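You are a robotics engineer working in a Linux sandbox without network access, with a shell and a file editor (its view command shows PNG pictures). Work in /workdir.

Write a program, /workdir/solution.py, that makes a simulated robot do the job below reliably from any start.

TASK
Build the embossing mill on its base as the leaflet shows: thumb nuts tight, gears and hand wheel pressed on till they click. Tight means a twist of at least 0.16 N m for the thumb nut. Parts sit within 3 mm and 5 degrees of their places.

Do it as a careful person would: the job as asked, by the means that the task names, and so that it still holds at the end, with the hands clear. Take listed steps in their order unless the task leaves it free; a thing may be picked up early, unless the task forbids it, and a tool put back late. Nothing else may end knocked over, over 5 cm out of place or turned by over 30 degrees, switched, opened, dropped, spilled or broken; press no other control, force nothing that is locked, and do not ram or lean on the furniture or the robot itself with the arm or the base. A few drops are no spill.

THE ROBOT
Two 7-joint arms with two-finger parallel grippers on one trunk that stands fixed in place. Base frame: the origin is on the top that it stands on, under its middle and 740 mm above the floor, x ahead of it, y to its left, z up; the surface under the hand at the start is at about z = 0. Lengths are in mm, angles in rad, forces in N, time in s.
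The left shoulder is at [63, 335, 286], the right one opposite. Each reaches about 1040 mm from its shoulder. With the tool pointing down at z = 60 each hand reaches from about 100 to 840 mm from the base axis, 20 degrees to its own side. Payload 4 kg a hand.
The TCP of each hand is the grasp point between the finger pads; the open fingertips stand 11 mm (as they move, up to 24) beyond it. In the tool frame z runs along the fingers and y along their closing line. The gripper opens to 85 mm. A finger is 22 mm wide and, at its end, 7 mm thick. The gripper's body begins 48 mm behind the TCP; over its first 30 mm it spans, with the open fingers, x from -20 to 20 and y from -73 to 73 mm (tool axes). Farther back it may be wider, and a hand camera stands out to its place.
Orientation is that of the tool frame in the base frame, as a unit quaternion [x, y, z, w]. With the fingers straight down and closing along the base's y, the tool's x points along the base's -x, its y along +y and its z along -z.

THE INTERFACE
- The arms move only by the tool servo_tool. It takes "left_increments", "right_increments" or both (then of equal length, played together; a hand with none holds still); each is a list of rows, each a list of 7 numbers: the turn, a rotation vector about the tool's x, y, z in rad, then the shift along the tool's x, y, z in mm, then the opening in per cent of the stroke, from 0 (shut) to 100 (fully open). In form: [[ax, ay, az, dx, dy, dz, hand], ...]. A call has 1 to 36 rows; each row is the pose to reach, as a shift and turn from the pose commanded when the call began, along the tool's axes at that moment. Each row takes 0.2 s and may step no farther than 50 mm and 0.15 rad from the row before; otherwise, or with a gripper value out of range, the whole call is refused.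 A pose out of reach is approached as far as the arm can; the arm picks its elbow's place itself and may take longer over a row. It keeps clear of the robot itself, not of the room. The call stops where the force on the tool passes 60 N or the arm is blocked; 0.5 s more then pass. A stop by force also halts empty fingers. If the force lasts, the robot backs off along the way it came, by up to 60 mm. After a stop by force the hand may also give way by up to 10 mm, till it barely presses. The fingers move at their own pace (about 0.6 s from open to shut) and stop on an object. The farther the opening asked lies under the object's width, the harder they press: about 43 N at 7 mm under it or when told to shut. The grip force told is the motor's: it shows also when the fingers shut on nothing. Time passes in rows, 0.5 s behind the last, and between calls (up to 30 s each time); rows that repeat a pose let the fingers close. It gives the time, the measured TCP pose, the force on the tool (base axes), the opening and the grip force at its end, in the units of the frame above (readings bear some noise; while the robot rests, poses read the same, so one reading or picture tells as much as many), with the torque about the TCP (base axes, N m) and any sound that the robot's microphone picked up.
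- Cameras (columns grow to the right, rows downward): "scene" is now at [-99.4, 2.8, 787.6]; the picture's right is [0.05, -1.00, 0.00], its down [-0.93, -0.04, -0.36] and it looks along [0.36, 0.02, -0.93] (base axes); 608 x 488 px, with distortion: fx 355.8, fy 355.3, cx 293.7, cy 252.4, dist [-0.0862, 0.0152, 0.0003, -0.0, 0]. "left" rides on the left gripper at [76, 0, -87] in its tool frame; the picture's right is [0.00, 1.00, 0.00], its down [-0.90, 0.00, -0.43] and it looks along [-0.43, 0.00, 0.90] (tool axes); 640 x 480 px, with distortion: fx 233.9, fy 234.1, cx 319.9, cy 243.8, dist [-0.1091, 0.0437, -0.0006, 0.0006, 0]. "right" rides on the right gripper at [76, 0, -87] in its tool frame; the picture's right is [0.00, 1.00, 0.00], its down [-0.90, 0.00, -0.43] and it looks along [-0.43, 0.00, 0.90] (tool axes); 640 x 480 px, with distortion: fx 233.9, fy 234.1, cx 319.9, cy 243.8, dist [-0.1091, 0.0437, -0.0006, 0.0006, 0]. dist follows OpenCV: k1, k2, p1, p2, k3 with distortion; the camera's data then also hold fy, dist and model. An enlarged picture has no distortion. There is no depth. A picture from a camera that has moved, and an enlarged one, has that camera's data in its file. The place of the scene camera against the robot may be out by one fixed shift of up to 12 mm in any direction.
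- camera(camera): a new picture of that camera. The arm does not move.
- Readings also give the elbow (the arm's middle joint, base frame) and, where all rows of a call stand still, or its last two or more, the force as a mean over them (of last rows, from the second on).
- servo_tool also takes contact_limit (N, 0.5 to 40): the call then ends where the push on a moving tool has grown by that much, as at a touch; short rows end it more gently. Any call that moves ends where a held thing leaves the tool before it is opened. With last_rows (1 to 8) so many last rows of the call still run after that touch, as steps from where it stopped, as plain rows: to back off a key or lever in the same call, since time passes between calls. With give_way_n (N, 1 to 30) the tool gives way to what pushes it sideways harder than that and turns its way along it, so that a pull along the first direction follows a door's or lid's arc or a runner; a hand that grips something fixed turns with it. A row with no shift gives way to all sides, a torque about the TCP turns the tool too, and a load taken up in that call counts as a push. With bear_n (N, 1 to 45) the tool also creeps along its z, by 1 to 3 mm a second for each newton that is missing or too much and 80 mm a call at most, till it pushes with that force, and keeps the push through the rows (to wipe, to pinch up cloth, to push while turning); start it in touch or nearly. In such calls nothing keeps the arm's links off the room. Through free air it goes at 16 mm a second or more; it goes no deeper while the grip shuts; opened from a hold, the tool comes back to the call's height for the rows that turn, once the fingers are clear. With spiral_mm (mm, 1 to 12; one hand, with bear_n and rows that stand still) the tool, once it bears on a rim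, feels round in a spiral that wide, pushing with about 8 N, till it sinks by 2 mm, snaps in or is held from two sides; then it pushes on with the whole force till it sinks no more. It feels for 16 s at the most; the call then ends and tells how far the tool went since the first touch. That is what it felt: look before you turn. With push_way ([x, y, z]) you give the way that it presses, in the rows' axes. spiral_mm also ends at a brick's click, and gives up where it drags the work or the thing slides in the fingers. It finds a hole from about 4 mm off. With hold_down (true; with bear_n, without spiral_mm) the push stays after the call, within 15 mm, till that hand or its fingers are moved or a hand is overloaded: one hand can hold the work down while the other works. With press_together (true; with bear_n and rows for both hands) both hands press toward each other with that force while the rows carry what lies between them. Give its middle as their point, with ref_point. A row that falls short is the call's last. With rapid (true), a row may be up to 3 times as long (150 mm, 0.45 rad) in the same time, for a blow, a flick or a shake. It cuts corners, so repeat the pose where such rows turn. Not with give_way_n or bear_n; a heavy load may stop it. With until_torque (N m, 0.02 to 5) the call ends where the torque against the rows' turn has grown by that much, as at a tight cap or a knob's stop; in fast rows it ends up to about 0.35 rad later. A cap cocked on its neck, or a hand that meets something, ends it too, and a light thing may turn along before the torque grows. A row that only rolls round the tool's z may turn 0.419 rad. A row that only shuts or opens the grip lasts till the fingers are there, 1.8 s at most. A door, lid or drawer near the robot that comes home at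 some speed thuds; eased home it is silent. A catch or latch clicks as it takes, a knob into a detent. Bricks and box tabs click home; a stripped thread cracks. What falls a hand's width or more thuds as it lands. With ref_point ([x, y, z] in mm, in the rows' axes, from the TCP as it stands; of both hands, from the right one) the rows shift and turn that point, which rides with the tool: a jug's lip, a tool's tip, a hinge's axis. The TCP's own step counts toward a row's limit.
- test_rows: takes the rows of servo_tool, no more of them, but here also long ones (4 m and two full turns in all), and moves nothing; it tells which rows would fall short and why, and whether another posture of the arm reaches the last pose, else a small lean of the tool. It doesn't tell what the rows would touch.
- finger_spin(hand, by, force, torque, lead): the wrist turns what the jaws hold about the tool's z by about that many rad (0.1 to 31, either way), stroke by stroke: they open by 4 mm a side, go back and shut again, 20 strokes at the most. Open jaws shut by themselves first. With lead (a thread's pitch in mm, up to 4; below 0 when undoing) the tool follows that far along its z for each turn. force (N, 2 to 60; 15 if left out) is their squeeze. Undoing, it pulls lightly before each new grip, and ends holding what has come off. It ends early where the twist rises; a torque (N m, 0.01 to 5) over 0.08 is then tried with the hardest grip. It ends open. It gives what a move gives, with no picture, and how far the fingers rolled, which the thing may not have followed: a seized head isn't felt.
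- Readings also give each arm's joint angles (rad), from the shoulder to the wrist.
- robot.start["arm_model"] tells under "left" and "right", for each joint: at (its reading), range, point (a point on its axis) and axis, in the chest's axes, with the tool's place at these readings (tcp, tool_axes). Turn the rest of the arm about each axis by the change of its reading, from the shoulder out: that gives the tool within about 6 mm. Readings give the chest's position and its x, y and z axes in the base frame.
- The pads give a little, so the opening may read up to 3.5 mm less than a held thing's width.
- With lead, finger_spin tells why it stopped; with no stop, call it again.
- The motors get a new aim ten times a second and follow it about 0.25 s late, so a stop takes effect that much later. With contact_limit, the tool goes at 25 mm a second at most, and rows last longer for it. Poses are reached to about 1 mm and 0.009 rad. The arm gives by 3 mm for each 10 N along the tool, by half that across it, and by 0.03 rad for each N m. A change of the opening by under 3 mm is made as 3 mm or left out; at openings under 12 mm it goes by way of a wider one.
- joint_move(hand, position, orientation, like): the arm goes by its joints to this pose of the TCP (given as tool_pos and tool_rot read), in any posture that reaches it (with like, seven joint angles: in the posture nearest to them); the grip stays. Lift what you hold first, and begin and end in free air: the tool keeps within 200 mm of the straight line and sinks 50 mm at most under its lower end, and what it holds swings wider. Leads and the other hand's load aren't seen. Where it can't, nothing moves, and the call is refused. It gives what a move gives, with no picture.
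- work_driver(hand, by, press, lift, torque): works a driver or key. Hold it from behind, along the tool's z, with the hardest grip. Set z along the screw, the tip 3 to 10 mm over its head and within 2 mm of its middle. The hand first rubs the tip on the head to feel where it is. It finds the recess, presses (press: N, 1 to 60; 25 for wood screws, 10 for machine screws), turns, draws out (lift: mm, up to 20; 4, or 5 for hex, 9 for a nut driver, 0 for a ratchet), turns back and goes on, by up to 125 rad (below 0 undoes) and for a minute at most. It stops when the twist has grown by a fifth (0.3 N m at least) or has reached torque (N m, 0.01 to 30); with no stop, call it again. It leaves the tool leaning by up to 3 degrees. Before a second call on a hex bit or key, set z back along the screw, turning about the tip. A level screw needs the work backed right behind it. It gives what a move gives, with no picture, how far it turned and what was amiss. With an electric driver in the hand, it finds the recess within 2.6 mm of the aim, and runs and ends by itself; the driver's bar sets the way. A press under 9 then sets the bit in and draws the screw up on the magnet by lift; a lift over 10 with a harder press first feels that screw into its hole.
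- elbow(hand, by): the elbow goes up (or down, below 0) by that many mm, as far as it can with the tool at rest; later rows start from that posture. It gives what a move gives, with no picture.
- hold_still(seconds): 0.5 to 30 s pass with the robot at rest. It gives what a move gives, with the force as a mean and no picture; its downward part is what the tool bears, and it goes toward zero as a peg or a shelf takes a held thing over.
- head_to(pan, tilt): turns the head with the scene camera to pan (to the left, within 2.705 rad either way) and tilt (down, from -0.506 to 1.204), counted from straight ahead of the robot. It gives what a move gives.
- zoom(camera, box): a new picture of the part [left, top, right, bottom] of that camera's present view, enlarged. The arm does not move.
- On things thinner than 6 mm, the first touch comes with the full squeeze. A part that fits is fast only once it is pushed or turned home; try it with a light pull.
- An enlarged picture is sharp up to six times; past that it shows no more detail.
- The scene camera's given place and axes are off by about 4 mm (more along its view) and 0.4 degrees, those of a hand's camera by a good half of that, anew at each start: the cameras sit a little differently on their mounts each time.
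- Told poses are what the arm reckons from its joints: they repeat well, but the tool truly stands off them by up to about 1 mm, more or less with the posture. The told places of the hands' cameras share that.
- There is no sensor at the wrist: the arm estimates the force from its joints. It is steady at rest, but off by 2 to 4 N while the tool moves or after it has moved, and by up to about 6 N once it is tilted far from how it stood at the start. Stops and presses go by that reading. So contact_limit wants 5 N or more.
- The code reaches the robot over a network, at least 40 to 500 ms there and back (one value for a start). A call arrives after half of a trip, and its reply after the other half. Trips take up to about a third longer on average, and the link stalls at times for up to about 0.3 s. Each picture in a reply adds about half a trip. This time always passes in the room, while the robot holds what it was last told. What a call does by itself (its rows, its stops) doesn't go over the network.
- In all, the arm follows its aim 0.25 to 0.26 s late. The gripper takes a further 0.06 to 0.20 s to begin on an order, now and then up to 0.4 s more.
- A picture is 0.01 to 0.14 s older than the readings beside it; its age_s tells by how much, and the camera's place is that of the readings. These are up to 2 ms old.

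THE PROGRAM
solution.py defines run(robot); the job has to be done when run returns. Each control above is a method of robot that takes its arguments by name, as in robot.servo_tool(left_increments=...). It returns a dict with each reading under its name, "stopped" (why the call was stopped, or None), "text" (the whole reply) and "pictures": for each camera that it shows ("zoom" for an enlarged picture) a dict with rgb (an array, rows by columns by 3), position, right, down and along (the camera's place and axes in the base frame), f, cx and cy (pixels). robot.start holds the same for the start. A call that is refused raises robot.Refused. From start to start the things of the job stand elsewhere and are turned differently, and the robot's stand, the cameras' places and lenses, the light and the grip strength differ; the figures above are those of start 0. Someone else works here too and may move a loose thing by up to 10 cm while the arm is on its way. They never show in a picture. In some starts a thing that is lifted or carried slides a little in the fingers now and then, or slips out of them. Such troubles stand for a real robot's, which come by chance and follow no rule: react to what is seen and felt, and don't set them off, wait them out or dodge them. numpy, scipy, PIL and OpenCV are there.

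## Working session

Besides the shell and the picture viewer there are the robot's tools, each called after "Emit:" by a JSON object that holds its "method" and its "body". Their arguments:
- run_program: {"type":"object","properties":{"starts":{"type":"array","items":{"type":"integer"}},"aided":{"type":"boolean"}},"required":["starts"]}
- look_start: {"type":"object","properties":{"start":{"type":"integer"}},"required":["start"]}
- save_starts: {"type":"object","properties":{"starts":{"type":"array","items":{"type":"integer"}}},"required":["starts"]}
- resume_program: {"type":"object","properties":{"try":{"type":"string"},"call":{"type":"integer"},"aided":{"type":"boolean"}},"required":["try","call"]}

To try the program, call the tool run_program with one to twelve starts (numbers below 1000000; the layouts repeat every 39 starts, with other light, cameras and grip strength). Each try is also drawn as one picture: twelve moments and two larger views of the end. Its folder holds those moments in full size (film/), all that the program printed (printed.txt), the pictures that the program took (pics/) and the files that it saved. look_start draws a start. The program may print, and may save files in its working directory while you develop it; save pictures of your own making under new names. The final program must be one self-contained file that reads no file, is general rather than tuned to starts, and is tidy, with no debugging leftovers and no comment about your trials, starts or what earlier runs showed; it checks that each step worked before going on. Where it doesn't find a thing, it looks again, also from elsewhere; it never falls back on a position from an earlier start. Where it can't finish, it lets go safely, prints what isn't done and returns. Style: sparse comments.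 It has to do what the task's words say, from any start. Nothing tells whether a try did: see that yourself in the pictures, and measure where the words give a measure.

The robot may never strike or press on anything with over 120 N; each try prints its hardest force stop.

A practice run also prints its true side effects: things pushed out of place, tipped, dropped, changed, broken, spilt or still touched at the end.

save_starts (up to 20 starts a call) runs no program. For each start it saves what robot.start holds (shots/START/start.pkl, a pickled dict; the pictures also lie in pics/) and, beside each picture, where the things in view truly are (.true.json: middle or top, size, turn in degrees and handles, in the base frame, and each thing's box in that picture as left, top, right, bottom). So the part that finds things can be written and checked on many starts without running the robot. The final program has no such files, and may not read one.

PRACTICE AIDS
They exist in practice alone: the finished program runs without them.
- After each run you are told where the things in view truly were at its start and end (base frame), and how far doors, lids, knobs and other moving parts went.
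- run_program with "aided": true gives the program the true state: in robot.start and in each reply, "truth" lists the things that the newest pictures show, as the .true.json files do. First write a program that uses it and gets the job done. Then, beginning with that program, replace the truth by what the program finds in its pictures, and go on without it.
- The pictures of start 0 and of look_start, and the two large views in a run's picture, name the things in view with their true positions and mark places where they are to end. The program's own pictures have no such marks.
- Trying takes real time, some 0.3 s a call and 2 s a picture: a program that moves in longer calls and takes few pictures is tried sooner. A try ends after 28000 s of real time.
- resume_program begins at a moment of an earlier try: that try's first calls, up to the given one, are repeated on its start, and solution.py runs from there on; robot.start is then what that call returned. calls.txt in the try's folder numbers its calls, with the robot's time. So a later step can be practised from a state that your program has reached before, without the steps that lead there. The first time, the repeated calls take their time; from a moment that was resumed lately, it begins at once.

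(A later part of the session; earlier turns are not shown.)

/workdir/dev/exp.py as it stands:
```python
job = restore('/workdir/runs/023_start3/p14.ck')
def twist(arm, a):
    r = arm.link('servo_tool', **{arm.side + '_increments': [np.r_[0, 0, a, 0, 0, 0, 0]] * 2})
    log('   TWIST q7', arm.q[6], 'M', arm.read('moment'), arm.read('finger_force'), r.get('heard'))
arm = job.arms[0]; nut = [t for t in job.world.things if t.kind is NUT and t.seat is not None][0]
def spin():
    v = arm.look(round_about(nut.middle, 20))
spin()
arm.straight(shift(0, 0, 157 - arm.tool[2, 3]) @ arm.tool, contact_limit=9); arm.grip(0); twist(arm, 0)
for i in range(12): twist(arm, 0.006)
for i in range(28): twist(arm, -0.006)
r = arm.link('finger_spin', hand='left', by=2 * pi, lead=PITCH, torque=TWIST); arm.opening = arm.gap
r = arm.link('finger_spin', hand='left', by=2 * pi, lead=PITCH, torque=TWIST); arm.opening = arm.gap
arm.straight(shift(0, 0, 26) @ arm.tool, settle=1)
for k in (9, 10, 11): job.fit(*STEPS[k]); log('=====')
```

```bash
cd /workdir; cat src/90_job.py; cat dev/build.sh dev/harness.py dev/main_steps.py dev/main_exp.py
```

```text
# ---------------------------------------------------------------- the job

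class Job:
    def __init__(self, robot):
        self.link = Link(robot)
        self.world = World(robot.start['head pan, tilt'][0])
        self.head = Camera(self.link, 'scene')
        self.arms = left, right = [Arm(self.link, side, self.world) for side in ('left', 'right')]
        left.other, right.other = right, left
        self.fresh = []

    def overview(self, points=None, furnished=True):
        blockers = self.world.mast + [body for arm in self.arms for body in arm.bodies()]
        return self.head.view(points, blockers + (self.world.furniture + self.world.built) * furnished)

    def use(self, arm):
        arm.other.park()
        return arm

    def circle(self, arm, offset):
        """Pictures of the bare base from all round."""
        mill = self.world.mill
        bearing = np.arctan2(*(mill[:3, 3] - arm.chain.shoulder)[1::-1]) + pi
        way = 1 if (arm.q[6] * arm.chain.sign[6] > 0) else -1
        for yaw, tilt, distance in ((-2.3, 0, 330), (-0.8, 0.3, 270), (0.8, -0.2, 290), (2.3, 0.15, 260)):
            try:
                arm.travel(arm.viewpoint(carry(mill, 40 * Z), upright(bearing + way * yaw + offset, tilt), distance))
            except Trouble:
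                continue
            yield arm.look(carry(mill, BASE.shape.corners * 1.1), mill=False)

    def calibrate(self, arm):
        """Fits the hand camera's true seat, and the base, to that hand's pictures."""
        views = []
        for offset in (0.0, 0.4, -0.4):
            views += self.circle(arm, offset)
            found = hand_eye(views, self.world.mill)
            if found:
                arm.camera.correction, self.world.mill = found
                for view in views:
                    view.pose = view.told @ arm.camera.correction
                return views
        raise Trouble(f'the base does not fit the pictures of the {arm.side} hand')

    def prepare(self):
        world = self.world
        whole = self.overview(furnished=False)
        world.mill = world.find_base(whole)
        close = self.overview(carry(world.mill, BASE.shape.corners * 1.3), False)
        world.mill = seen = fit_pose([close], BASE.shape, world.mill, [4, 4, 4, 0.005, 0.005, 0.02], [4, 3, 2, 1.5])
        world.face_triangle([close])
        world.find_room(whole)
        for arm in reversed(self.arms):
            world.face_triangle(self.calibrate(self.use(arm)))
        self.arms[0].park()
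        seen = min((seen @ T for T in HALF_TURN), key=lambda T: norm(rotvec(inv(T) @ world.mill)))
        self.head.correction = inv(close.told) @ world.mill @ inv(seen) @ close.told
        world.find_room(self.overview(furnished=False))
        self.survey()
        rollers = [t.pose for t in world.things if t.kind in (PLAIN_ROLLER, PATTERNED_ROLLER)]
        if len(rollers) == 2 and norm(rollers[0][:3, 3] - rollers[1][:3, 3]) < 90:
            middle = (rollers[0][:2, 3] + rollers[1][:2, 3]) / 2
            world.furniture.append((CRADLE, frame(rollers[0][:3, :3], (*middle, 0))))

    def survey(self, fallen=()):
        world = self.world
        (front, right), (back, left) = world.bench
        patches = [carry(world.mill, (x, y, 0)) for x in spaced(front, back, 400) for y in spaced(right, left, 400)]
        views = [self.overview(round_about(p, 270)) for p in patches]
        world.update(views, world.mill[:3, 3], 1000, fallen)
        return views

    def inspect(self, arm, place, radius=120.0, fallen=()):
        view = arm.look(round_about(place, radius))
        self.fresh = self.world.update([view], place, radius, fallen)
        return view

    def confirm(self, arm, thing):
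        """Looks for a thing from where the hand is: at its place, then round about, then lying otherwise."""
        for radius, fallen in ((120, ()), (230, [thing.kind])):
            self.inspect(arm, thing.middle, radius, fallen)
            if any(t.kind is thing.kind for t in self.fresh):
                break
        self.world.forget(thing)

    def revisit(self, thing):
        arm = self.peer(thing.middle)
        self.world.forget(thing)
        if arm:
            self.confirm(arm, thing)

    def cheapest(self, things, thorough, *target, **options):
        best = None
        for arm, thing in itertools.product(sorted(self.arms, key=lambda a: a.parked), sorted(things, key=lambda t: t not in self.fresh)):
            # Parts close to the mill go first, since they get harder to reach as it grows.
            aside = np.clip(distances(thing.points, self.world.built[:1], 50).min(), 10, 50) / 25
            extra = 0.6 * arm.parked + 0.5 * (thing not in self.fresh) + 2 * max(1.3 - thing.score, 0) + aside
            plan = Planner(arm, thing, thorough).plan(*target, bound=best.cost - extra if best else np.inf, **options)
            best = plan._replace(cost=plan.cost + extra) if plan else best
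        return best

    def clearings(self, thing):
        """Two open places on the bench, handy for the arms, as frames turned all round."""
        spots = np.array([(x, y, 10) for x in range(150, 560, 25) for y in range(-500, 501, 25)], float)
        spots = spots[self.world.over_bench(spots, 90)]
        room = distances(spots, self.world.obstacles(thing), 200) - thing.kind.shape.radius
        shoulders = np.array([norm(spots[:, :2] - arm.chain.shoulder[:2], axis=1) for arm in self.arms])
        cost = np.maximum(70 - room, 0) / 10 + np.maximum(280 - shoulders.min(0), 0) / 20 + norm(spots - thing.middle, axis=1) / 300
        first = spots[cost.argmin()]
        second = spots[np.argmin(cost + 100 * (norm(spots - first, axis=1) < 150))]
        return [shift(*spot[:2], 0) @ T for spot in (first, second) for T in rolls(Z, 8)]

    def choose(self, kind, seats):
        """A plan that brings a part of this kind to one of the seats or, failing that, to a better place on the bench."""
        things, places = self.world.known(kind), [self.world.mill @ s for s in seats]
        for thorough in (False, True):
            plan = self.cheapest(things, thorough, places, kind.twins, kind.entry, kind.drop, centred=kind is NUT)
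            if plan:
                return plan, min(seats, key=lambda s: norm(self.world.mill @ s - plan.seat))
        for thing in things:
            now = kind.rest_of(thing.pose)
            for rest, thorough in itertools.product(sorted({0, min(now, 1), now}), (False, True)):
                plan = self.cheapest([thing], thorough, self.clearings(thing), [kind.rests[rest] @ T for T in kind.twins], 20, 0)
                if plan:
                    return plan, None
        return None, None

    def search(self, kind):
        """Looks for a missing part from the head, then with the hands: first where the head cannot see, then everywhere."""
        world = self.world
        for arm in self.arms:
            arm.park()
        spots = world.spots(35, 30)
        spots = spots[distances(spots, world.furniture + world.mast + [a.chain.column() for a in self.arms] + world.built[:1], 20) > 15]
        shown = np.any([view.shows(spots) for view in self.survey([kind])], 0)
        near = norm(spots[:, None] - spots, axis=2)
        for unseen in ((near[~shown] < 45).any(0), np.ones(len(spots), bool)):
            while unseen.any() and not world.known(kind):
                worth = (near[:, unseen] < 130).sum(1) * unseen * np.exp(-(norm(spots - world.mill[:3, 3], axis=1) / 400) ** 2)
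                best = worth.argmax()
                arm = self.peer(spots[best])
                if arm:
                    unseen &= ~(self.inspect(arm, spots[best], 230, [kind]).shows(spots) & (near[best] < 170))
                unseen &= near[best] > 60
        if not world.known(kind):
            raise Trouble(f'no {kind.name} is to be found')

    def peer(self, place):
        """Brings a hand's camera to where it sees the place; returns that arm, if there is one."""
        blockers = self.world.mast + self.world.furniture + self.world.built + [arm.chain.column() for arm in self.arms]
        around, found = round_about(place, 35), []
        for arm, tilt, yaw in itertools.product(self.arms, (0, -0.3, -0.6), spaced(-pi, pi, 0.7)):
            pose = arm.viewpoint(place, upright(yaw, tilt), 320)
            costs = arm.options(pose, [], arm.obstacles(whole=False))[1]
            eye = carry(pose, arm.camera.mount[:3, 3])
            hidden = np.any([shape.hides(carry(inv(T), around), carry(inv(T), eye), 0) for shape, T in blockers], 0).mean()
            if len(costs) and hidden < 0.7 and arm.room([shift(0, 0, h) @ pose for h in range(0, 120, 30)], 85) > 20:
                found.append((costs.min() + 4 * hidden - tilt + 0.6 * arm.parked + 0.15 * angle(arm.tool, pose), arm, pose))
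        for _, arm, pose in sorted(found, key=lambda f: f[0])[:5]:
            try:
                self.use(arm).travel(pose, opening=85)
                return arm
            except Trouble:
                continue

    def approach(self, kind, seats):
        """Brings a hand over a part and looks at it from close by; returns the plan for it, and its seat."""
        self.fresh = []
        for _ in range(14):
            if not self.world.known(kind):
                self.search(kind)
            plan, seat = self.choose(kind, seats)
            if plan is None:
                doubtful = [t for t in self.world.known(kind) if t not in self.fresh]
                if not doubtful:
                    raise Trouble(f'no hand can take the {kind.name}')
                self.revisit(doubtful[0])
                continue
            arm, above = plan.arm, shift(0, 0, LOOK_HEIGHT) @ plan.pick
            if plan.thing in self.fresh and apart(arm.tool, above) < 50 and angle(arm.tool, above) < 0.4:
                return plan, seat
            try:
                self.use(arm).travel(above, [plan.pick], plan.opening)
            except Trouble as trouble:
                print(f'{trouble}; trying another way')
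                arm.setbacks.append(plan.pick)
                continue
            self.confirm(arm, plan.thing)
        raise Trouble(f'the {kind.name} cannot be approached')

    def take(self, plan):
        arm, thing, pick = plan.arm, plan.thing, plan.pick
        above = shift(0, 0, LOOK_HEIGHT) @ pick
        over = thing.kind.height(thing.pose) + 8 - carry(pick, hand_shape(round(plan.opening)).corners)[:, 2].min()
        aside = apart(arm.tool, above) > 4 or angle(arm.tool, above) > 0.05
        arm.straight(*[above] * bool(aside), shift(0, 0, over) @ pick, opening=plan.opening)
        if not arm.straight(pick, contact_limit=9):
            raise Trouble(f'something is in the way of the fingers at the {thing.kind.name}')
        arm.grip(max(plan.grasp.width - 11, 0))
        if abs(arm.gap - plan.grasp.width + 1) > 3.5:
            raise Trouble(f'the fingers did not close on the {thing.kind.name}')
        arm.load, arm.held = thing, inv(plan.grasp.pose)

    def set_down(self, plan):
        arm, place = plan.arm, plan.seat @ plan.twin
        arm.travel(shift(0, 0, 30) @ place @ inv(arm.held), [place @ inv(arm.held)])
        arm.sight_load()
        arm.straight(shift(0, 0, 6) @ place @ inv(arm.held))
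        arm.straight(shift(0, 0, -0.5) @ place @ inv(arm.held), step=2, contact_limit=6)
        arm.let_go(70 * Z)

    def unload(self, arm):
        """Puts what the hand holds back on the bench."""
        thing = arm.load
        if thing.middle[2] < 45:
            return arm.let_go(70 * Z)
        arm.straight(raised(arm.tool, arm.tool[2, 3] + 20), contact_limit=15)
        grasp, planner = Grasp(0, inv(arm.held), arm.gap, False), Planner(arm, thing)
        for rest in sorted(thing.kind.rests, key=lambda rest: -rest[2, :3] @ thing.pose[2, :3]):
            cost, *where = planner.placing(grasp, self.clearings(thing), [rest], 20, 0)
            if cost < np.inf:
                return self.set_down(Plan(cost, arm, thing, grasp, None, None, *where))
        raise Trouble(f'there is no place to put the {thing.kind.name} down')

    def recover(self, plan):
        """Frees the hand after a mishap and looks where the part now is."""
        arm, thing = plan.arm, plan.thing
        try:
            if arm.load:
                self.unload(arm)
            elif arm.tool[2, 3] < 70:
                arm.straight(shift(0, 0, 70) @ arm.tool, opening=max(arm.opening, plan.opening), contact_limit=20)
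        except Slipped:
            pass
        thing.pose = shift(0, 0, 15 - thing.middle[2]) @ thing.pose
        self.revisit(thing)

    def fit(self, kind, seats):
        """Brings one part of the kind onto one of the seats."""
        for arm in self.arms:
            arm.setbacks = []
        for _ in range(12):
            plan, seat = self.approach(kind, seats)
            try:
                self.take(plan)
                if seat is None:
                    self.set_down(plan)
                    continue
                return FITTINGS.get(kind, Fitting)(plan, seat).run()
            except Trouble as trouble:
                print(f'{trouble}; trying again')
                if not isinstance(trouble, Slipped):
                    plan.arm.setbacks.append(plan.seat @ plan.twin @ plan.grasp.pose if plan.arm.load else plan.pick)
                if plan.thing.seat is not None:
                    raise
                self.recover(plan)
        raise Trouble(f'the {kind.name} could not be fitted')

    def open_seats(self, seats):
        return [s for s in seats if not any(t.seat is s for t in self.world.things)]

    def build(self):
        self.prepare()
        for kind, seats in STEPS:
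            for _ in seats:
                self.fit(kind, self.open_seats(seats))

    def clear_hands(self):
        for arm in self.arms:
            try:
                if arm.load:
                    self.unload(arm)
                arm.park()
            except Trouble as trouble:
                print(trouble)


def run(robot):
    job = Job(robot)
    try:
        job.build()
        print('The mill is built.')
    except Trouble as trouble:
        missing = [f'{len(job.open_seats(seats))} x {kind.name}' for kind, seats in STEPS if job.open_seats(seats)]
        print(f'Stopped: {trouble}. Not fitted: {", ".join(missing) or "none"}.')
    job.clear_hands()
#!/bin/bash
cd /workdir
if [ -z "$1" ]; then cat src/*.py > solution.py; else cat src/*.py dev/harness.py dev/main_$1.py > solution.py; fi
python3 -m py_compile solution.py && wc -l solution.py


# ======== dev harness
import pickle, time, os, traceback, sys
np.set_printoptions(precision=2, suppress=True, linewidth=200)
_LOG = sys.stdout if '_OFFLINE' in globals() else open('log.txt', 'w'); _N = [0]; _T0 = time.time(); _S = [0.0]; _ROBOT = [None]; _CMD = {}
def log(*a):
    print(f'[{_N[0]} {_S[0]:.0f}s r{time.time()-_T0:.0f}]', *a, file=_LOG, flush=True)
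_print = print
def print(*a, **k):
    if 'file' in k: _print(*a, **k)
    elif '_OFFLINE' in globals(): _print(*a, **k)
    else: log('PRINT', *a)
def pv(T): return np.r_[T[:3, 3], np.degrees(rotvec(T))]
_call = Link.__call__
def _logged(self, control, **arguments):
    try: r = _call(self, control, **arguments)
    except Trouble as e: log('REFUSED', e); raise
    _N[0] += 1; _S[0] = r.get('time_s', _S[0])
    if control == 'zoom':
        p = dict(r['pictures']['zoom']); p['rgb'] = cv2.imencode('.jpg', p['rgb'], [1, 97])[1]; p['readings'] = {k: v for k, v in self.readings.items() if k not in ('pictures', 'text', 'arm_model')}
        pickle.dump(p, open(f'z{_N[0]}.pkl', 'wb')); log('zoom', arguments['camera'], arguments['box'])
    else:
        h = arguments.get('hand') or ('left' if 'left_increments' in arguments else 'right')
        n = len(arguments.get(h + '_increments', ()))
        R = self.readings
        M = frame(Rotation.from_quat(R[h + '_tool_rot']).as_matrix(), R[h + '_tool_pos'])
        if n and not r['stopped'] and h in _CMD and 'bear_n' not in arguments: row = arguments[h + '_increments'][-1]; _CMD[h] = _CMD[h] @ shift(row[3:6]) @ turn(row[:3])
        else: _CMD[h] = M
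        err = np.r_[(M - _CMD[h])[:3, 3], np.degrees(rotvec(M @ inv(_CMD[h])))].round(1)
        log(control, h, n, {k: v for k, v in arguments.items() if 'increments' not in k and k not in ('hand', 'position', 'orientation')}, R[h + '_tool_pos'], 'gap', R[h + '_finger_gap'], 'F', R[h + '_wrist_force'], 'err', err, 'STOP ' + r['stopped'] if r['stopped'] else '', ('HEARD ' + str(r['heard'])) if r.get('heard') else '')
        if control not in ('servo_tool',) or r['stopped'] or set(arguments) - {h + '_increments', 'contact_limit'} or 'click' in r['text'] or 'thud' in r['text']: log('   text:', ' | '.join(l for l in r['text'].split('\n') if not l.startswith(('left_', 'right_', 'chest', 'head', 'time_s'))))
    return r
Link.__call__ = _logged
class _P(pickle.Pickler):
    def persistent_id(self, o):
        if o is _ROBOT[0]: return '@robot'
        if isinstance(o, np.ndarray):
            for i, (_, seats) in enumerate(STEPS):
                for j, x in enumerate(seats):
                    if x is o: return f'STEPS[{i}][1][{j}]'
        if isinstance(o, (type, Kind, Shape)):
            for k, v in globals().items():
                if v is o: return k
class _U(pickle.Unpickler):
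    def persistent_load(self, k): return _ROBOT[0] if k == '@robot' else eval(k)
def save(job, name):
    job.link.readings.pop('pictures', None)
    _P(open(name + '.ck', 'wb')).dump((job, _N[0])); log('CKPT', name, 'call', _N[0])
def restore(path):
    job, _N[0] = _U(open(path, 'rb')).load(); job.link.clicks = 0
    for a in job.arms: a.setbacks = []
    for t in job.world.things:
        if t.seat is not None: t.seat = [x for _, S in STEPS for x in S if np.allclose(x[:3, 3], t.seat[:3, 3])][0]
    job.link.readings.update(_ROBOT[0].start); return job
_update = World.update
def _upd(self, views, near, reach, *a, **k):
    seen = _update(self, views, near, reach, *a, **k)
    log('update', len(self.loose), [(t.kind.name, *t.middle.round(1).tolist(), round(float(np.degrees(rotvec(t.pose)[2]))), round(float(t.score), 2)) for t in seen])
    return seen
World.update = _upd

def _wrap(cls, name, fmt):
    f = getattr(cls, name)
    def g(self, *a, **k):
        t = time.time(); r = f(self, *a, **k); log(name, fmt(self, r, *a, **k), f'({time.time()-t:.1f}s)'); return r
    setattr(cls, name, g)
_wrap(Job, 'choose', lambda s, r, *a: r[0] and (r[0].thing.kind.name, r[0].arm.side, round(float(r[0].cost), 2), 'grasp', pv(r[0].grasp.pose), 'tilt', round(float(np.degrees(np.arccos(np.clip(-(r[0].thing.pose @ r[0].grasp.pose)[2, 2], -1, 1))))), 'open', r[0].opening, 'rel', round(float(r[0].release), 1), 'RELOCATE' if r[1] is None else r[1][:3, 3]))
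_sl = Arm.sight_load
def _sl2(arm):
    h = arm.held; r = _sl(arm); c = arm.load.kind.shape.mid
    log('sight_load', r if r is None else np.round(r, 2), 'moved', carry(arm.held, c) - carry(h, c), np.degrees(rotvec(arm.held @ inv(h))), 'at', carry(arm.held, c)); return r
Arm.sight_load = _sl2
_wrap(Fitting, 'sight_seat', lambda s, r, *a: (pv(inv(s.world.mill @ s.seat) @ s.place), 'part', pv(inv(s.place) @ s.arm.tool @ s.arm.held @ inv(s.plan.twin))))
_wrap(Fitting, 'advance', lambda s, r, *a: (r, a, 'part', pv(inv(s.place) @ s.arm.tool @ s.arm.held @ inv(s.plan.twin))))
_wrap(Fitting, 'offset', lambda s, r: (s.kind.name, round(float(r[0]), 2), pv(r[1])))
_pr = Arm.press
def _pr2(arm, *a, **k):
    r = _pr(arm, *a, **k); log('pressed', round(float(r), 2), 'moment', arm.read('moment')); return r
Arm.press = _pr2
if os.path.exists('/workdir/dev/hook.py') and '_OFFLINE' not in globals(): exec(open('/workdir/dev/hook.py').read())
def run(robot):
    _ROBOT[0] = robot
    cfg = eval(open('/workdir/dev/cfg.txt').read())
    try:
        if cfg.get('from'): job = restore('/workdir/runs/' + cfg['from'] + '.ck')
        else:
            job = Job(robot); job.prepare(); save(job, 'prepared')
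            log('mill', pv(job.world.mill), 'bench', job.world.bench.ravel(), 'corr', [pv(c.correction) for c in (job.arms[0].camera, job.arms[1].camera, job.head)])
        n = 0
        for kind, seats in STEPS:
            for k in range(len(seats)):
                n += 1
                if n > cfg.get('upto', 20): return
                if n in cfg.get('skip', ()) or len(job.open_seats(seats)) < len(seats) - k: continue
                log('=====', n, kind.name)
                job.fit(kind, job.open_seats(seats)); save(job, f'p{n}')
        job.clear_hands(); log('DONE'); _print('DONE', _T0, time.time())
    except Exception:
        log(traceback.format_exc()); _print('EXC', traceback.format_exc()[-150:], _T0, time.time())
def run(robot):
    _ROBOT[0] = robot
    try:
        exec(open('/workdir/dev/exp.py').read(), globals())
    except Exception:
        log(traceback.format_exc()); _print('EXC')
```

```bash
cd /workdir; cat dev/dry.py dev/load.py dev/l dev/zs.py dev/t2.py; cat dev/exp.py; ls dev/worlds | head -50; nproc; free -g
```

```text
# kinematic dry run of the whole job on a layout
exec(open('/workdir/dev/feas.py').read().split("if __name__")[0])
import io, random
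VERB='-v' in sys.argv
if not VERB: _LOG=io.StringIO()
_pp=print
def print(*a,**k):
    if 'trying' in str(a[0]) and 'file' not in k: NOTES.append(str(a[0]).split(';')[0][4:])
    else: _pp(*a,**k)
NOTES=[]
class Fake:
    class Refused(Exception): pass
    def __init__(s,job): s.job=job; s.rows=0; s.notes=[]; s.width=None
    def out(s,arm,q,gap=None,stopped=None):
        T=arm.chain.fk(q)[0][0]; r={f'{arm.side}_joint angles':q.tolist(),f'{arm.side}_tool_pos':T[:3,3].round(2).tolist(),f'{arm.side}_tool_rot':Rotation.from_matrix(T[:3,:3]).as_quat().tolist(),'stopped':stopped,'text':'','time_s':s.rows*0.2}
        if gap is not None: r[f'{arm.side}_finger_gap']=round(gap,1)
        return r
    def servo_tool(s,left_increments=None,right_increments=None,**o):
        arm=s.job.arms[left_increments is None]; rows=np.array(left_increments or right_increments); q=arm.q[None]; T0=arm.tool; stopped=None; track=[]
        for r in rows:
            G=T0@frame(Rotation.from_rotvec(r[:3]).as_matrix(),r[3:6]); A=arm.chain.fk(q)[0][0]
            for t in (0.5,1):
                q,miss=arm.chain.reach(q,between(A,G,t))
            if (q>arm.chain.hi).any() or (q<arm.chain.lo).any() or miss[0]>3: stopped='limit'; q=np.clip(q,arm.chain.lo,arm.chain.hi); s.notes.append('LIMIT'); break
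            track.append(q[0]); s.rows+=1
        s.rows+=3
        if track:
            c=arm.chain.clearance(np.array(track),arm.obstacles()).min()
            if c<3: s.notes.append(f'link{c:.0f}')
        gap=rows[-1,6]*0.85
        if s.width and gap<s.width-3 and (arm.load is not None or len(rows)==1): gap=s.width
        return s.out(arm,q[0],gap,stopped)
    def joint_move(s,hand,position,orientation,like):
        arm=s.job.arms[hand=='right']; s.notes.append('JM'); return s.out(arm,np.array(like))
    def finger_spin(s,hand,**k):
        arm=s.job.arms[hand=='right']; return s.out(arm,arm.q,38,'twist')
    def elbow(s,hand,by):
        arm=s.job.arms[hand=='right']; q=arm.q[None]; T=arm.tool; s.rows+=8; s.notes.append('e')
        for _ in range(60):
            _,P,A=arm.chain.fk(q); J=np.c_[np.cross(A[0],T[:3,3]-P[0])/300,A[0]].T; n=np.linalg.svd(J)[2][-1]*0.04
            c=[arm.chain.reach(q+k*n,T)[0] for k in (1,-1)]; z=[arm.chain.fk(x)[1][0,3,2] for x in c]; k=int(np.argmax(z))
            if z[k]<P[0,3,2]+0.05 or not arm.chain.within(c[k])[0]: break
            q=c[k]
        return s.out(arm,q[0])
Arm.look=lambda *a,**k:None
LOST=[]
_fg=World.forget
def _fg2(w,t):
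    if t in w.things: LOST.append(t)
    _fg(w,t)
World.forget=_fg2
def _insp(self,arm,place,radius=120,fallen=()):
    w=self.world; old=[t for t in w.loose+LOST if norm((t.middle-place)[:2])<radius]; self.fresh=[copy.copy(t) for t in old]
    LOST[:]=[t for t in LOST if t not in old]; w.things=[t for t in w.things if t not in old]+self.fresh
    for t in self.fresh: t.score=1.5; t.pose=shift(0,0,(t.kind.rests[t.kind.rest_of(t.pose)]@np.r_[t.kind.shape.mid,1])[2]-t.middle[2])@t.pose
    return self.fresh
def _srch(self,kind):
    for a in self.arms: a.park()
    self.world.things+=LOST; LOST.clear(); NOTES.append('search')
Job.search=_srch
Clicking.check=lambda s:True
Job.inspect=_insp; Arm.sight_load=lambda s:0.8; Fitting.sight_seat=lambda s:None; Fitting.offset=lambda s:(0.8,np.eye(4))
exec(open('/workdir/dev/dry_patch.py').read())
_ch=Job.choose
def _ch2(self,*a):
    r=_ch(self,*a); self.link.robot.width=r[0] and r[0].grasp.width; self.lastplan=r; return r
Job.choose=_ch2
def dry(s,prep=None):
    LOST.clear(); job=fake(s); w=job.world; f=job.link.robot=Fake(job); out=[]; T0=time.time()
    for t in w.things: t.score=1.3
    for a in job.arms: a.parked=False
    try:
        for arm in reversed(job.arms): job.use(arm); n=len(list(job.circle(arm,0))); out.append(f'c{n}')
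        job.arms[0].park()
    except Trouble as e: out.append(f'**prep {e}**')
    out+=f.notes; f.notes=[]
    if prep: prep(job)
    for kind,seats in STEPS:
        for _ in seats:
            t0=time.time(); r0=f.rows; n=[0]; sd=job.set_down
            def sd2(p): n[0]+=1; Job.set_down(job,p)
            job.set_down=sd2
            try:
                job.fit(kind,job.open_seats(seats)); p=job.lastplan[0]; tilt=np.degrees(np.arccos(np.clip(-(p.seat@p.twin@p.grasp.pose)[2,2],-1,1)))
                out.append(f'{kind.name.split()[0][:4]}:{p.arm.side[0]}'+(f't{tilt:.0f}' if tilt>1 else '')+(f'r{p.release:.0f}' if p.release else '')+'+'*n[0])
            except Trouble as e:
                w.things+=LOST; LOST.clear(); th=[t for t in w.loose if t.kind is kind][0]; out.append(f'**{kind.name}{"(made)"*hasattr(th,"made")} {th.middle[:2].round()} {e}**')
                if VERB: traceback.print_exc()
                th.seat=job.open_seats(seats)[0]; th.pose=w.mill@th.seat
                for a in job.arms: a.load=None
            f.notes+=NOTES; NOTES.clear()
            if f.notes: out[-1]+='['+','.join(f.notes)+']'; f.notes=[]
            if time.time()-t0>8: out[-1]+=f'({time.time()-t0:.0f}s)'
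    print(s,f'{time.time()-T0:.0f}s {f.rows*0.2:.0f}sim',' '.join(out),flush=True)
if __name__=='__main__':
    for s in [int(a) for a in sys.argv[1:] if a[0]!='-']: dry(s)
import sys,pickle,glob,time,json
for f in sorted(glob.glob('/workdir/src/*.py')): exec(compile(open(f).read(),f,'exec'))
sys.path.insert(0,'/workdir/dev'); from mont import mont
np.set_printoptions(precision=2,suppress=True,linewidth=160)
def L(n,d='runs/007_start5'): return pickle.load(open(f'/workdir/{d}/{n}.pkl','rb'))
def draw(v,items,k=1.0,others=()):
    im=cv2.resize(v.image[:,:,::-1].astype(np.uint8),None,fx=k,fy=k,interpolation=cv2.INTER_CUBIC)
    for shape,T in items:
        e=shape.outline(carry(inv(T),v.eye)); W=carry(T,e[:,:3]); W=W[v.shows(W,others)]
        for u in v.project(W): cv2.circle(im,tuple((((u+.5)*k-.5)*8).astype(int)),6,(0,0,255) ,-1,cv2.LINE_AA,3)
    return im
def fakezoom(p,box=None):
    H,W=p['rgb'].shape[:2]; box=np.array(box if box is not None else (0,0,W,H),float)
    K=np.array([[p['f'],0,p['cx']],[0,p['fy'],p['cy']],[0,0,1]]); k=W/(box[2]-box[0])
    K2=np.array([[p['f']*k,0,(p['cx']-box[0])*k],[0,p['f']*k,(p['cy']-box[1])*k],[0,0,1]])
    m=cv2.initUndistortRectifyMap(K,np.array(p['dist']),None,K2,(W,int((box[3]-box[1])*k)),cv2.CV_32FC1)
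    q={n:p[n] for n in('position','right','down','along')}; q.update(f=K2[0,0],cx=K2[0,2],cy=K2[1,2],rgb=cv2.remap(p['rgb'],*m,cv2.INTER_CUBIC))
    return q
PAL=dict(plate=(200,255,255),bench=(200,150,100),white=(255,255,255),grey=(150,150,150),steel=(120,120,120),black=(0,0,0),green=(0,200,0),red=(0,0,255),brass=(0,120,160),yellow=(0,255,255),blue=(255,0,0),pink=(255,0,255))
def classes(c):
    n=list(c.fits)[:-1]; i=np.argmax([c.fits[k] for k in n],0); return np.array([PAL[k] for k in n],np.uint8)[i]

_OFFLINE=1
exec(open('/workdir/dev/harness.py').read())
class _R:
    start={}
    class Refused(Exception): pass
_ROBOT[0]=_R()
def rundir(s): return s if '/' in str(s) else sorted(glob.glob(f'/workdir/runs/*_start{s}'))[-1]
def zpic(d,n):
    p=pickle.load(open(f'{rundir(d)}/z{n}.pkl','rb')); p['rgb']=cv2.imdecode(p['rgb'],1); return p
def zview(job,d,n,cam,mill=True):
    p=zpic(d,n); job.link.readings.update(p['readings']); w=job.world
    c=job.head if cam=='scene' else [a for a in job.arms if a.side==cam][0].camera
    return View(p,c.correction,w.mast+[b for a in job.arms for b in a.bodies()]+(w.furniture+w.built)*mill)
#!/bin/bash
# usage: dev/l RUN [tail n] [width]
d=$(ls -d /workdir/runs/$1* | tail -1)
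grep -v '] zoom' $d/log.txt | sed -e 's/np.float64//g; s/array//g; s/  */ /g' | sed -e "s/[a-z]* joints allow[^|]*|//; s/the force on the tool changed.*/CONTACT/; s/servo_tool/sv/; s/contact_limit/cl/" | grep -v "text: *stopped in row [0-9]* ([a-z]* hand): CONTACT" | cut -c1-${3:-210} | tail -${2:-1000}
# dev/zs.py RUN COLS n n n : montage of zoom pictures
import sys,pickle,cv2,glob
sys.path.insert(0,'/workdir/dev')
from mont import mont
d=sorted(glob.glob('/workdir/runs/'+sys.argv[1]+'*'))[-1]; ims=[]
for n in sys.argv[3:]:
    im=cv2.imdecode(pickle.load(open(f'{d}/z{n}.pkl','rb'))['rgb'],1)[:,:,::-1].copy(); im=cv2.resize(im,(480,360),interpolation=cv2.INTER_AREA) if len(sys.argv)>7 else im; cv2.putText(im,n,(5,22),0,.7,(0,0,255),2); ims.append(im)
cv2.imwrite('/workdir/view/a.jpg',mont(ims,int(sys.argv[2])),[1,90])
exec(open('/workdir/dev/load.py').read())
def robot_bodies(st):
    chest=frame(np.array(st['chest axes']).T,st['chest position']); out=mast(st['head pan, tilt'][0])
    for h in('left','right'):
        c=Chain(st['arm_model'][h],chest); q=np.array(st[h+'_joint angles'])
        out+=c.links(q)+[c.column(),(hand_shape(85),c.fk(q)[0][0])]
    return out
def setup(s):
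    st=pickle.load(open(f'/workdir/shots/{s}/start.pkl','rb')); p=st['pictures']['scene']; rb=robot_bodies(st)
    w=World(st['head pan, tilt'][0]); v=View(fakezoom(p),blockers=rb)
    w.mill=w.find_base(v); ok=w.face_triangle([v]); w.find_room(v)
    return st,p,rb,w,v,ok
if __name__=='__main__':
    ims=[]
    for s in map(int,sys.argv[1:]):
        t0=time.time(); st,p,rb,w,v,ok=setup(s); t1=time.time()
        v2=View(fakezoom(p),blockers=rb+w.built+w.furniture); seen=w.update([v2],w.mill[:3,3],900)
        print(s,'mill',w.mill[:3,3],round(np.degrees(rotvec(w.mill)[2]),1),ok,'bench',w.bench.ravel().round(),'leaf',carry(inv(w.mill),w.furniture[0][1][:3,3])[:2].round(),'n',len(seen),'low',[(t.kind.name,round(t.score,2)) for t in seen[-2:]],round(t1-t0,1),round(time.time()-t1,1))
        ims.append(draw(v2,[t.body for t in seen]+w.built+w.furniture,1.5))
    cv2.imwrite('view/a.jpg',mont(ims[:4],2),[1,90])
job = restore('/workdir/runs/023_start3/p14.ck')
def twist(arm, a):
    r = arm.link('servo_tool', **{arm.side + '_increments': [np.r_[0, 0, a, 0, 0, 0, 0]] * 2})
    log('   TWIST q7', arm.q[6], 'M', arm.read('moment'), arm.read('finger_force'), r.get('heard'))
arm = job.arms[0]; nut = [t for t in job.world.things if t.kind is NUT and t.seat is not None][0]
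def spin():
    v = arm.look(round_about(nut.middle, 20))
spin()
arm.straight(shift(0, 0, 157 - arm.tool[2, 3]) @ arm.tool, contact_limit=9); arm.grip(0); twist(arm, 0)
for i in range(12): twist(arm, 0.006)
for i in range(28): twist(arm, -0.006)
r = arm.link('finger_spin', hand='left', by=2 * pi, lead=PITCH, torque=TWIST); arm.opening = arm.gap
r = arm.link('finger_spin', hand='left', by=2 * pi, lead=PITCH, torque=TWIST); arm.opening = arm.gap
arm.straight(shift(0, 0, 26) @ arm.tool, settle=1)
for k in (9, 10, 11): job.fit(*STEPS[k]); log('=====')
0.pkl
1.pkl
10.pkl
11.pkl
12.pkl
13.pkl
14.pkl
15.pkl
16.pkl
17.pkl
18.pkl
19.pkl
2.pkl
20.pkl
21.pkl
22.pkl
23.pkl
24.pkl
25.pkl
26.pkl
27.pkl
28.pkl
29.pkl
3.pkl
30.pkl
31.pkl
32.pkl
33.pkl
34.pkl
35.pkl
36.pkl
37.pkl
38.pkl
4.pkl
5.pkl
6.pkl
7.pkl
8.pkl
9.pkl
2
               total        used        free      shared  buff/cache   available
Mem:               3           0           3           0           0           3
Swap:              0           0           0
```

```bash
cd /workdir; export OMP_NUM_THREADS=1; cat dev/feas.py dev/dry_patch.py; timeout 500 python3 dev/dry.py 17 -v > /tmp/d17.txt 2>&1; grep -n -v "servo_tool\|sight_\|advance" /tmp/d17.txt | cut -c1-220 | sed -n 1,60p; tail -1 /tmp/d17.txt
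```

```text
exec(open('/workdir/dev/load.py').read())
KINDS={k.name:k for k,_ in STEPS}
def fake(s):
    st=pickle.load(open(f'/workdir/shots/{s}/start.pkl','rb')); _ROBOT[0].start=st; job=Job(_ROBOT[0]); w=job.world
    d=pickle.load(open(f'/workdir/dev/worlds/{s}.pkl','rb')); w.mill=d['mill']; w.set_room(np.array([[-350,-600],[450,600.]])); w.furniture=[(LEAFLET,d['leaf'])]
    w.things=[Thing(KINDS[n],T) for n,T in d['things']]
    for k,seats in STEPS:
        while sum(t.kind is k for t in w.things)<len(seats): w.things.append(Thing(k,shift(440,-420-60*len(w.things)%3+w.mill[1,3]*.5+70*(20-len(w.things)),0)@k.rests[0])); w.things[-1].made=1
    for a in job.arms: a.parked=True
    return job
if __name__=='__main__':
  for s in map(int,sys.argv[1:]):
    job=fake(s); w=job.world; out=[]; T0=time.time(); last=None
    for kind,seats in STEPS:
        for seat in seats:
            t0=time.time(); best=None
            for arm in sorted(job.arms,key=lambda a:a is not last):
                for th in [t for t in w.loose if t.kind is kind]:
                    extra=0.5*(arm is not last)
                    p=Planner(arm,th).plan([w.mill@seat],kind.twins,kind.entry,kind.drop,(best.cost if best else np.inf)-extra,centred=kind is NUT)
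                    if p: best=p._replace(cost=p.cost+extra)
            if best is None:
                th=[t for t in w.loose if t.kind is kind][0]; out.append(f'**{kind.name}{"(made)"*hasattr(th,"made")} {th.middle[:2].round()} {time.time()-t0:.0f}s**'); th.pose=w.mill@seat
            else:
                th=best.thing; last=best.arm; T=th.pose@best.grasp.pose; tilt=np.degrees(np.arccos(-T[2,2]))
                out.append(f'{kind.name.split()[0][:4]}:{best.arm.side[0]}{best.cost:.1f}'+(f't{tilt:.0f}' if tilt>1 else '')+(f'r{best.release:.0f}' if best.release else '')+(f'({time.time()-t0:.0f}s)' if time.time()-t0>5 else ''))
                th.pose=best.seat@best.twin
            th.seat=seat
    print(s,f'{time.time()-T0:.0f}s',' '.join(out),flush=True)

12:[11 40s r1] choose ('feed table', 'left', 3.17, 'grasp', array([   0.  ,    0.  ,   55.63,  127.28, -127.28,    0.  ]), 'tilt', 0, 'open', np.float64(70.0), 'rel', 0.0, array([-50.,   0.,  14.])) (0.3s)
14:[12 45s r1] choose ('feed table', 'left', 2.07, 'grasp', array([   0.  ,    0.  ,   55.63,  127.28, -127.28,    0.  ]), 'tilt', 0, 'open', np.float64(70.0), 'rel', 0.0, array([-50.,   0.,  14.])) (0.2s)
25:[20 58s r1] choose ('feed table', 'left', 2.78, 'grasp', array([   0.  ,   -0.  ,   55.63,  127.28, -127.28,   -0.  ]), 'tilt', 0, 'open', np.float64(70.0), 'rel', 0.0, array([50.,  0., 14.])) (0.1s)
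27:[21 62s r2] choose ('feed table', 'left', 2.09, 'grasp', array([   0.  ,   -0.  ,   55.63,  127.28, -127.28,   -0.  ]), 'tilt', 0, 'open', np.float64(70.0), 'rel', 0.0, array([50.,  0., 14.])) (0.1s)
38:[29 75s r10] choose ('side cheek', 'right', 2.8, 'grasp', array([  0.  ,  -0.  ,  53.58, 180.  ,   0.  ,   0.  ]), 'tilt', 0, 'open', np.float64(36.0), 'rel', 0.0, array([  0., -70.,  14.])) (8.1s)
41:[31 85s r12] choose ('side cheek', 'right', 1.7, 'grasp', array([  0.  ,  -0.  ,  53.58, 180.  ,   0.  ,   0.  ]), 'tilt', 0, 'open', np.float64(36.0), 'rel', 0.0, array([  0., -70.,  14.])) (2.3s)
53:[40 98s r21] choose ('side cheek', 'left', 7.46, 'grasp', array([-15.53,  -0.  ,  56.74, 166.3 ,   0.  ,  68.88]), 'tilt', 45, 'open', np.float64(25.0), 'rel', 8.0, array([ 0., 70., 14.])) (8.6s)
57:[43 111s r30] choose ('side cheek', 'left', 6.36, 'grasp', array([-15.53,  -0.  ,  56.74, 166.3 ,   0.  ,  68.88]), 'tilt', 45, 'open', np.float64(25.0), 'rel', 8.0, array([ 0., 70., 14.])) (8.5s)
70:[53 131s r37] choose ('plain roller', 'right', 4.4, 'grasp', array([   2.98,  -15.  ,   17.35, -122.19, -122.19,   10.41]), 'tilt', 10, 'open', 47.2, 'rel', 21.5, array([ 0.,  0., 54.])) (6.9s)
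73:[55 141s r44] choose ('plain roller', 'left', 3.91, 'grasp', array([   2.98,  -15.  ,   17.35,  122.19, -122.19,  -10.41]), 'tilt', 10, 'open', 47.2, 'rel', 21.5, array([ 0.,  0., 54.])) (7.0s)
76:[57 151s r50] choose ('plain roller', 'right', 4.55, 'grasp', array([  0.  , -15.  ,  17.61, 127.28, 127.28,   0.  ]), 'tilt', 0, 'open', 39.2, 'rel', 21.5, array([ 0.,  0., 54.])) (5.4s)
79:[59 161s r57] choose ('plain roller', 'left', 3.91, 'grasp', array([   2.98,  -15.  ,   17.35,  122.19, -122.19,  -10.41]), 'tilt', 10, 'open', 47.2, 'rel', 21.5, array([ 0.,  0., 54.])) (6.9s)
82:[61 170s r63] choose ('plain roller', 'right', 4.55, 'grasp', array([  0.  , -15.  ,  17.61, 127.28, 127.28,   0.  ]), 'tilt', 0, 'open', 39.2, 'rel', 21.5, array([ 0.,  0., 54.])) (5.7s)
85:[63 180s r70] choose ('plain roller', 'left', 3.91, 'grasp', array([   2.98,  -15.  ,   17.35,  122.19, -122.19,  -10.41]), 'tilt', 10, 'open', 47.2, 'rel', 21.5, array([ 0.,  0., 54.])) (7.2s)
88:[65 190s r76] choose ('plain roller', 'right', 4.55, 'grasp', array([  0.  , -15.  ,  17.61, 127.28, 127.28,   0.  ]), 'tilt', 0, 'open', 39.2, 'rel', 21.5, array([ 0.,  0., 54.])) (5.8s)
91:[67 199s r83] choose ('plain roller', 'left', 3.91, 'grasp', array([   2.98,  -15.  ,   17.35,  122.19, -122.19,  -10.41]), 'tilt', 10, 'open', 47.2, 'rel', 21.5, array([ 0.,  0., 54.])) (7.3s)
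94:[69 209s r89] choose ('plain roller', 'right', 4.55, 'grasp', array([  0.  , -15.  ,  17.61, 127.28, 127.28,   0.  ]), 'tilt', 0, 'open', 39.2, 'rel', 21.5, array([ 0.,  0., 54.])) (5.5s)
97:[71 218s r96] choose ('plain roller', 'left', 3.91, 'grasp', array([   2.98,  -15.  ,   17.35,  122.19, -122.19,  -10.41]), 'tilt', 10, 'open', 47.2, 'rel', 21.5, array([ 0.,  0., 54.])) (7.3s)
100:[73 228s r102] choose ('plain roller', 'right', 4.55, 'grasp', array([  0.  , -15.  ,  17.61, 127.28, 127.28,   0.  ]), 'tilt', 0, 'open', 39.2, 'rel', 21.5, array([ 0.,  0., 54.])) (5.6s)
103:[75 238s r109] choose ('plain roller', 'left', 3.91, 'grasp', array([   2.98,  -15.  ,   17.35,  122.19, -122.19,  -10.41]), 'tilt', 10, 'open', 47.2, 'rel', 21.5, array([ 0.,  0., 54.])) (7.3s)
106:[77 247s r115] choose ('plain roller', 'right', 4.55, 'grasp', array([  0.  , -15.  ,  17.61, 127.28, 127.28,   0.  ]), 'tilt', 0, 'open', 39.2, 'rel', 21.5, array([ 0.,  0., 54.])) (5.7s)
109:[79 257s r122] choose ('plain roller', 'left', 3.91, 'grasp', array([   2.98,  -15.  ,   17.35,  122.19, -122.19,  -10.41]), 'tilt', 10, 'open', 47.2, 'rel', 21.5, array([ 0.,  0., 54.])) (7.0s)
112:Traceback (most recent call last):
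113:  File "/workdir/dev/dry.py", line 84, in dry
114:    job.fit(kind,job.open_seats(seats)); p=job.lastplan[0]; tilt=np.degrees(np.arccos(np.clip(-(p.seat@p.twin@p.grasp.pose)[2,2],-1,1)))
115:    ~~~~~~~^^^^^^^^^^^^^^^^^^^^^^^^^^^^
116:  File "/workdir/src/90_job.py", line 245, in fit
117:    plan, seat = self.approach(kind, seats)
118:                 ~~~~~~~~~~~~~^^^^^^^^^^^^^
119:  File "/workdir/src/90_job.py", line 191, in approach
120:    raise Trouble(f'the {kind.name} cannot be approached')
121:Trouble: the plain roller cannot be approached
122:[81 266s r123] choose ('white bearing', 'left', 2.59, 'grasp', array([  0.  ,  -0.  ,  44.58,   0.  , 180.  ,   0.  ]), 'tilt', 0, 'open', np.float64(36.0), 'rel', 0.0, array([ 0., 70., 54.])) (0.9s)
124:[82 270s r123] choose ('white bearing', 'left', 2.06, 'grasp', array([  0.  ,  -0.  ,  44.58,   0.  , 180.  ,   0.  ]), 'tilt', 0, 'open', np.float64(36.0), 'rel', 0.0, array([ 0., 70., 54.])) (0.1s)
136:[91 283s r124] choose ('white bearing', 'left', 3.49, 'grasp', array([ -5.4 ,   0.  ,  52.38,   0.  , 160.  ,  -0.  ]), 'tilt', 20, 'open', np.float64(36.0), 'rel', 0.0, array([  0., -70.,  54.])) (0.3s)
138:[92 286s r124] choose ('white bearing', 'left', 2.95, 'grasp', array([ -5.4 ,   0.  ,  52.38,   0.  , 160.  ,  -0.  ]), 'tilt', 20, 'open', np.float64(36.0), 'rel', 0.0, array([  0., -70.,  54.])) (0.3s)
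150:[101 299s r125] choose ('patterned roller', 'left', 2.68, 'grasp', array([   0.  ,   -6.  ,    8.81,  127.28, -127.28,   -0.  ]), 'tilt', 0, 'open', 47.2, 'rel', 0.0, array([ 0.,  0., 94.])) (0.3s)
152:[102 303s r125] choose ('patterned roller', 'left', 2.03, 'grasp', array([   0.  ,   -6.  ,    8.81,  127.28, -127.28,   -0.  ]), 'tilt', 0, 'open', 47.2, 'rel', 0.0, array([ 0.,  0., 94.])) (0.3s)
163:[110 313s r127] choose ('black bearing', 'left', 2.51, 'grasp', array([   0.  ,   -0.  ,   31.57,    0.  , -180.  ,   -0.  ]), 'tilt', 0, 'open', np.float64(36.0), 'rel', 9.9, array([ 0., 70., 94.])) (2.0s)
165:[111 316s r129] choose ('black bearing', 'left', 2.0, 'grasp', array([   0.  ,   -0.  ,   31.57,    0.  , -180.  ,   -0.  ]), 'tilt', 0, 'open', np.float64(36.0), 'rel', 9.9, array([ 0., 70., 94.])) (1.9s)
177:[120 328s r130] choose ('black bearing', 'left', 3.82, 'grasp', array([  0.  ,  -0.  ,  31.57,   0.  , 180.  ,   0.  ]), 'tilt', 0, 'open', np.float64(36.0), 'rel', 9.9, array([  0., -70.,  94.])) (0.7s)
179:[121 331s r131] choose ('black bearing', 'left', 3.21, 'grasp', array([  0.  ,  -0.  ,  31.57,   0.  , 180.  ,   0.  ]), 'tilt', 0, 'open', np.float64(36.0), 'rel', 9.9, array([  0., -70.,  94.])) (0.6s)
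191:[130 344s r131] choose ('pressure pad', 'right', 3.14, 'grasp', array([ -0.  ,  -0.  ,  25.82,   0.  , 180.  ,   0.  ]), 'tilt', 0, 'open', np.float64(36.0), 'rel', 0.0, array([  0., -70., 112.])) (0.5s)
194:[132 354s r131] choose ('pressure pad', 'right', 2.04, 'grasp', array([ -0.  ,  -0.  ,  25.82,   0.  , 180.  ,   0.  ]), 'tilt', 0, 'open', np.float64(36.0), 'rel', 0.0, array([  0., -70., 112.])) (0.1s)
206:[141 367s r132] choose ('pressure pad', 'right', 4.06, 'grasp', array([ -1.07,  -0.  ,  27.36, 179.32,  -0.  ,  15.69]), 'tilt', 10, 'open', np.float64(36.0), 'rel', 0.0, array([  0.,  70., 112.])) (0.1s)
208:[142 370s r132] choose ('pressure pad', 'right', 3.49, 'grasp', array([ -1.07,  -0.  ,  27.36, 179.32,  -0.  ,  15.69]), 'tilt', 10, 'open', np.float64(36.0), 'rel', 0.0, array([  0.,  70., 112.])) (0.1s)
220:[151 381s r132] choose ('top bridge', 'right', 2.62, 'grasp', array([  -0.  ,    0.  ,   36.7 ,  127.28, -127.28,   -0.  ]), 'tilt', 0, 'open', np.float64(32.0), 'rel', 0.0, array([  0.,   0., 120.])) (0.1s)
222:[152 385s r132] choose ('top bridge', 'right', 2.05, 'grasp', array([  -0.  ,    0.  ,   36.7 ,  127.28, -127.28,   -0.  ]), 'tilt', 0, 'open', np.float64(32.0), 'rel', 0.0, array([  0.,   0., 120.])) (0.0s)
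234:[161 397s r134] choose ('thumb nut', 'right', 2.6, 'grasp', array([  0.  ,   0.  ,  28.53, 173.87,  46.59,   0.  ]), 'tilt', 0, 'open', 41.6, 'rel', 0.0, array([-30., -70., 128.])) (2.1s)
236:[162 400s r136] choose ('thumb nut', 'right', 2.09, 'grasp', array([  0.  ,   0.  ,  28.53, 173.87,  46.59,   0.  ]), 'tilt', 0, 'open', 41.6, 'rel', 0.0, array([-30., -70., 128.])) (1.4s)
245:[169 409s r136]    text: 
246:[169 409s r136] pressed 0.0 moment [0. 0. 0.]
247:[170 409s r136] finger_spin right 0 {'by': 12.566370614359172, 'lead': 1.25, 'torque': 0.24} [268.15, -60.24, 161.54] gap 38 F [0.0, 0.0, 0.0] err [ 0.  0.  0. -0. -0. -0.] STOP twist 
248:[170 409s r136]    text: 
250:[171 410s r137] choose ('thumb nut', 'right', 2.66, 'grasp', array([  0.  ,  -0.  ,  28.53, 173.87,  46.59,   0.  ]), 'tilt', 0, 'open', 41.6, 'rel', 0.0, array([ 30., -70., 128.])) (1.2s)
252:[172 413s r138] choose ('thumb nut', 'right', 2.09, 'grasp', array([  0.  ,  -0.  ,  28.53, 173.87,  46.59,   0.  ]), 'tilt', 0, 'open', 41.6, 'rel', 0.0, array([ 30., -70., 128.])) (1.1s)
261:[179 422s r138]    text: 
262:[179 422s r138] pressed 0.0 moment [0. 0. 0.]
263:[180 422s r138] finger_spin right 0 {'by': 12.566370614359172, 'lead': 1.25, 'torque': 0.24} [328.15, -59.87, 161.53] gap 38 F [0.0, 0.0, 0.0] err [ 0.  0.  0. -0.  0. -0.] STOP twist 
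264:[180 422s r138]    text: 
17 212s 547sim c4 c4 feed:l feed:l side:r(11s) side:lt45r8(18s) **plain roller [434. -14.] the plain roller cannot be approached**(92s) whit:l whit:lt20 patt:l blac:lr10 blac:lr10 pres:r pres:rt10 top:r thum:r thum:r thum:l thum:r+[left hand has no room,left hand has no room,right hand has no room](34s) yell:rt86 blue:rt80(20s) hand:rt80(10s)
```

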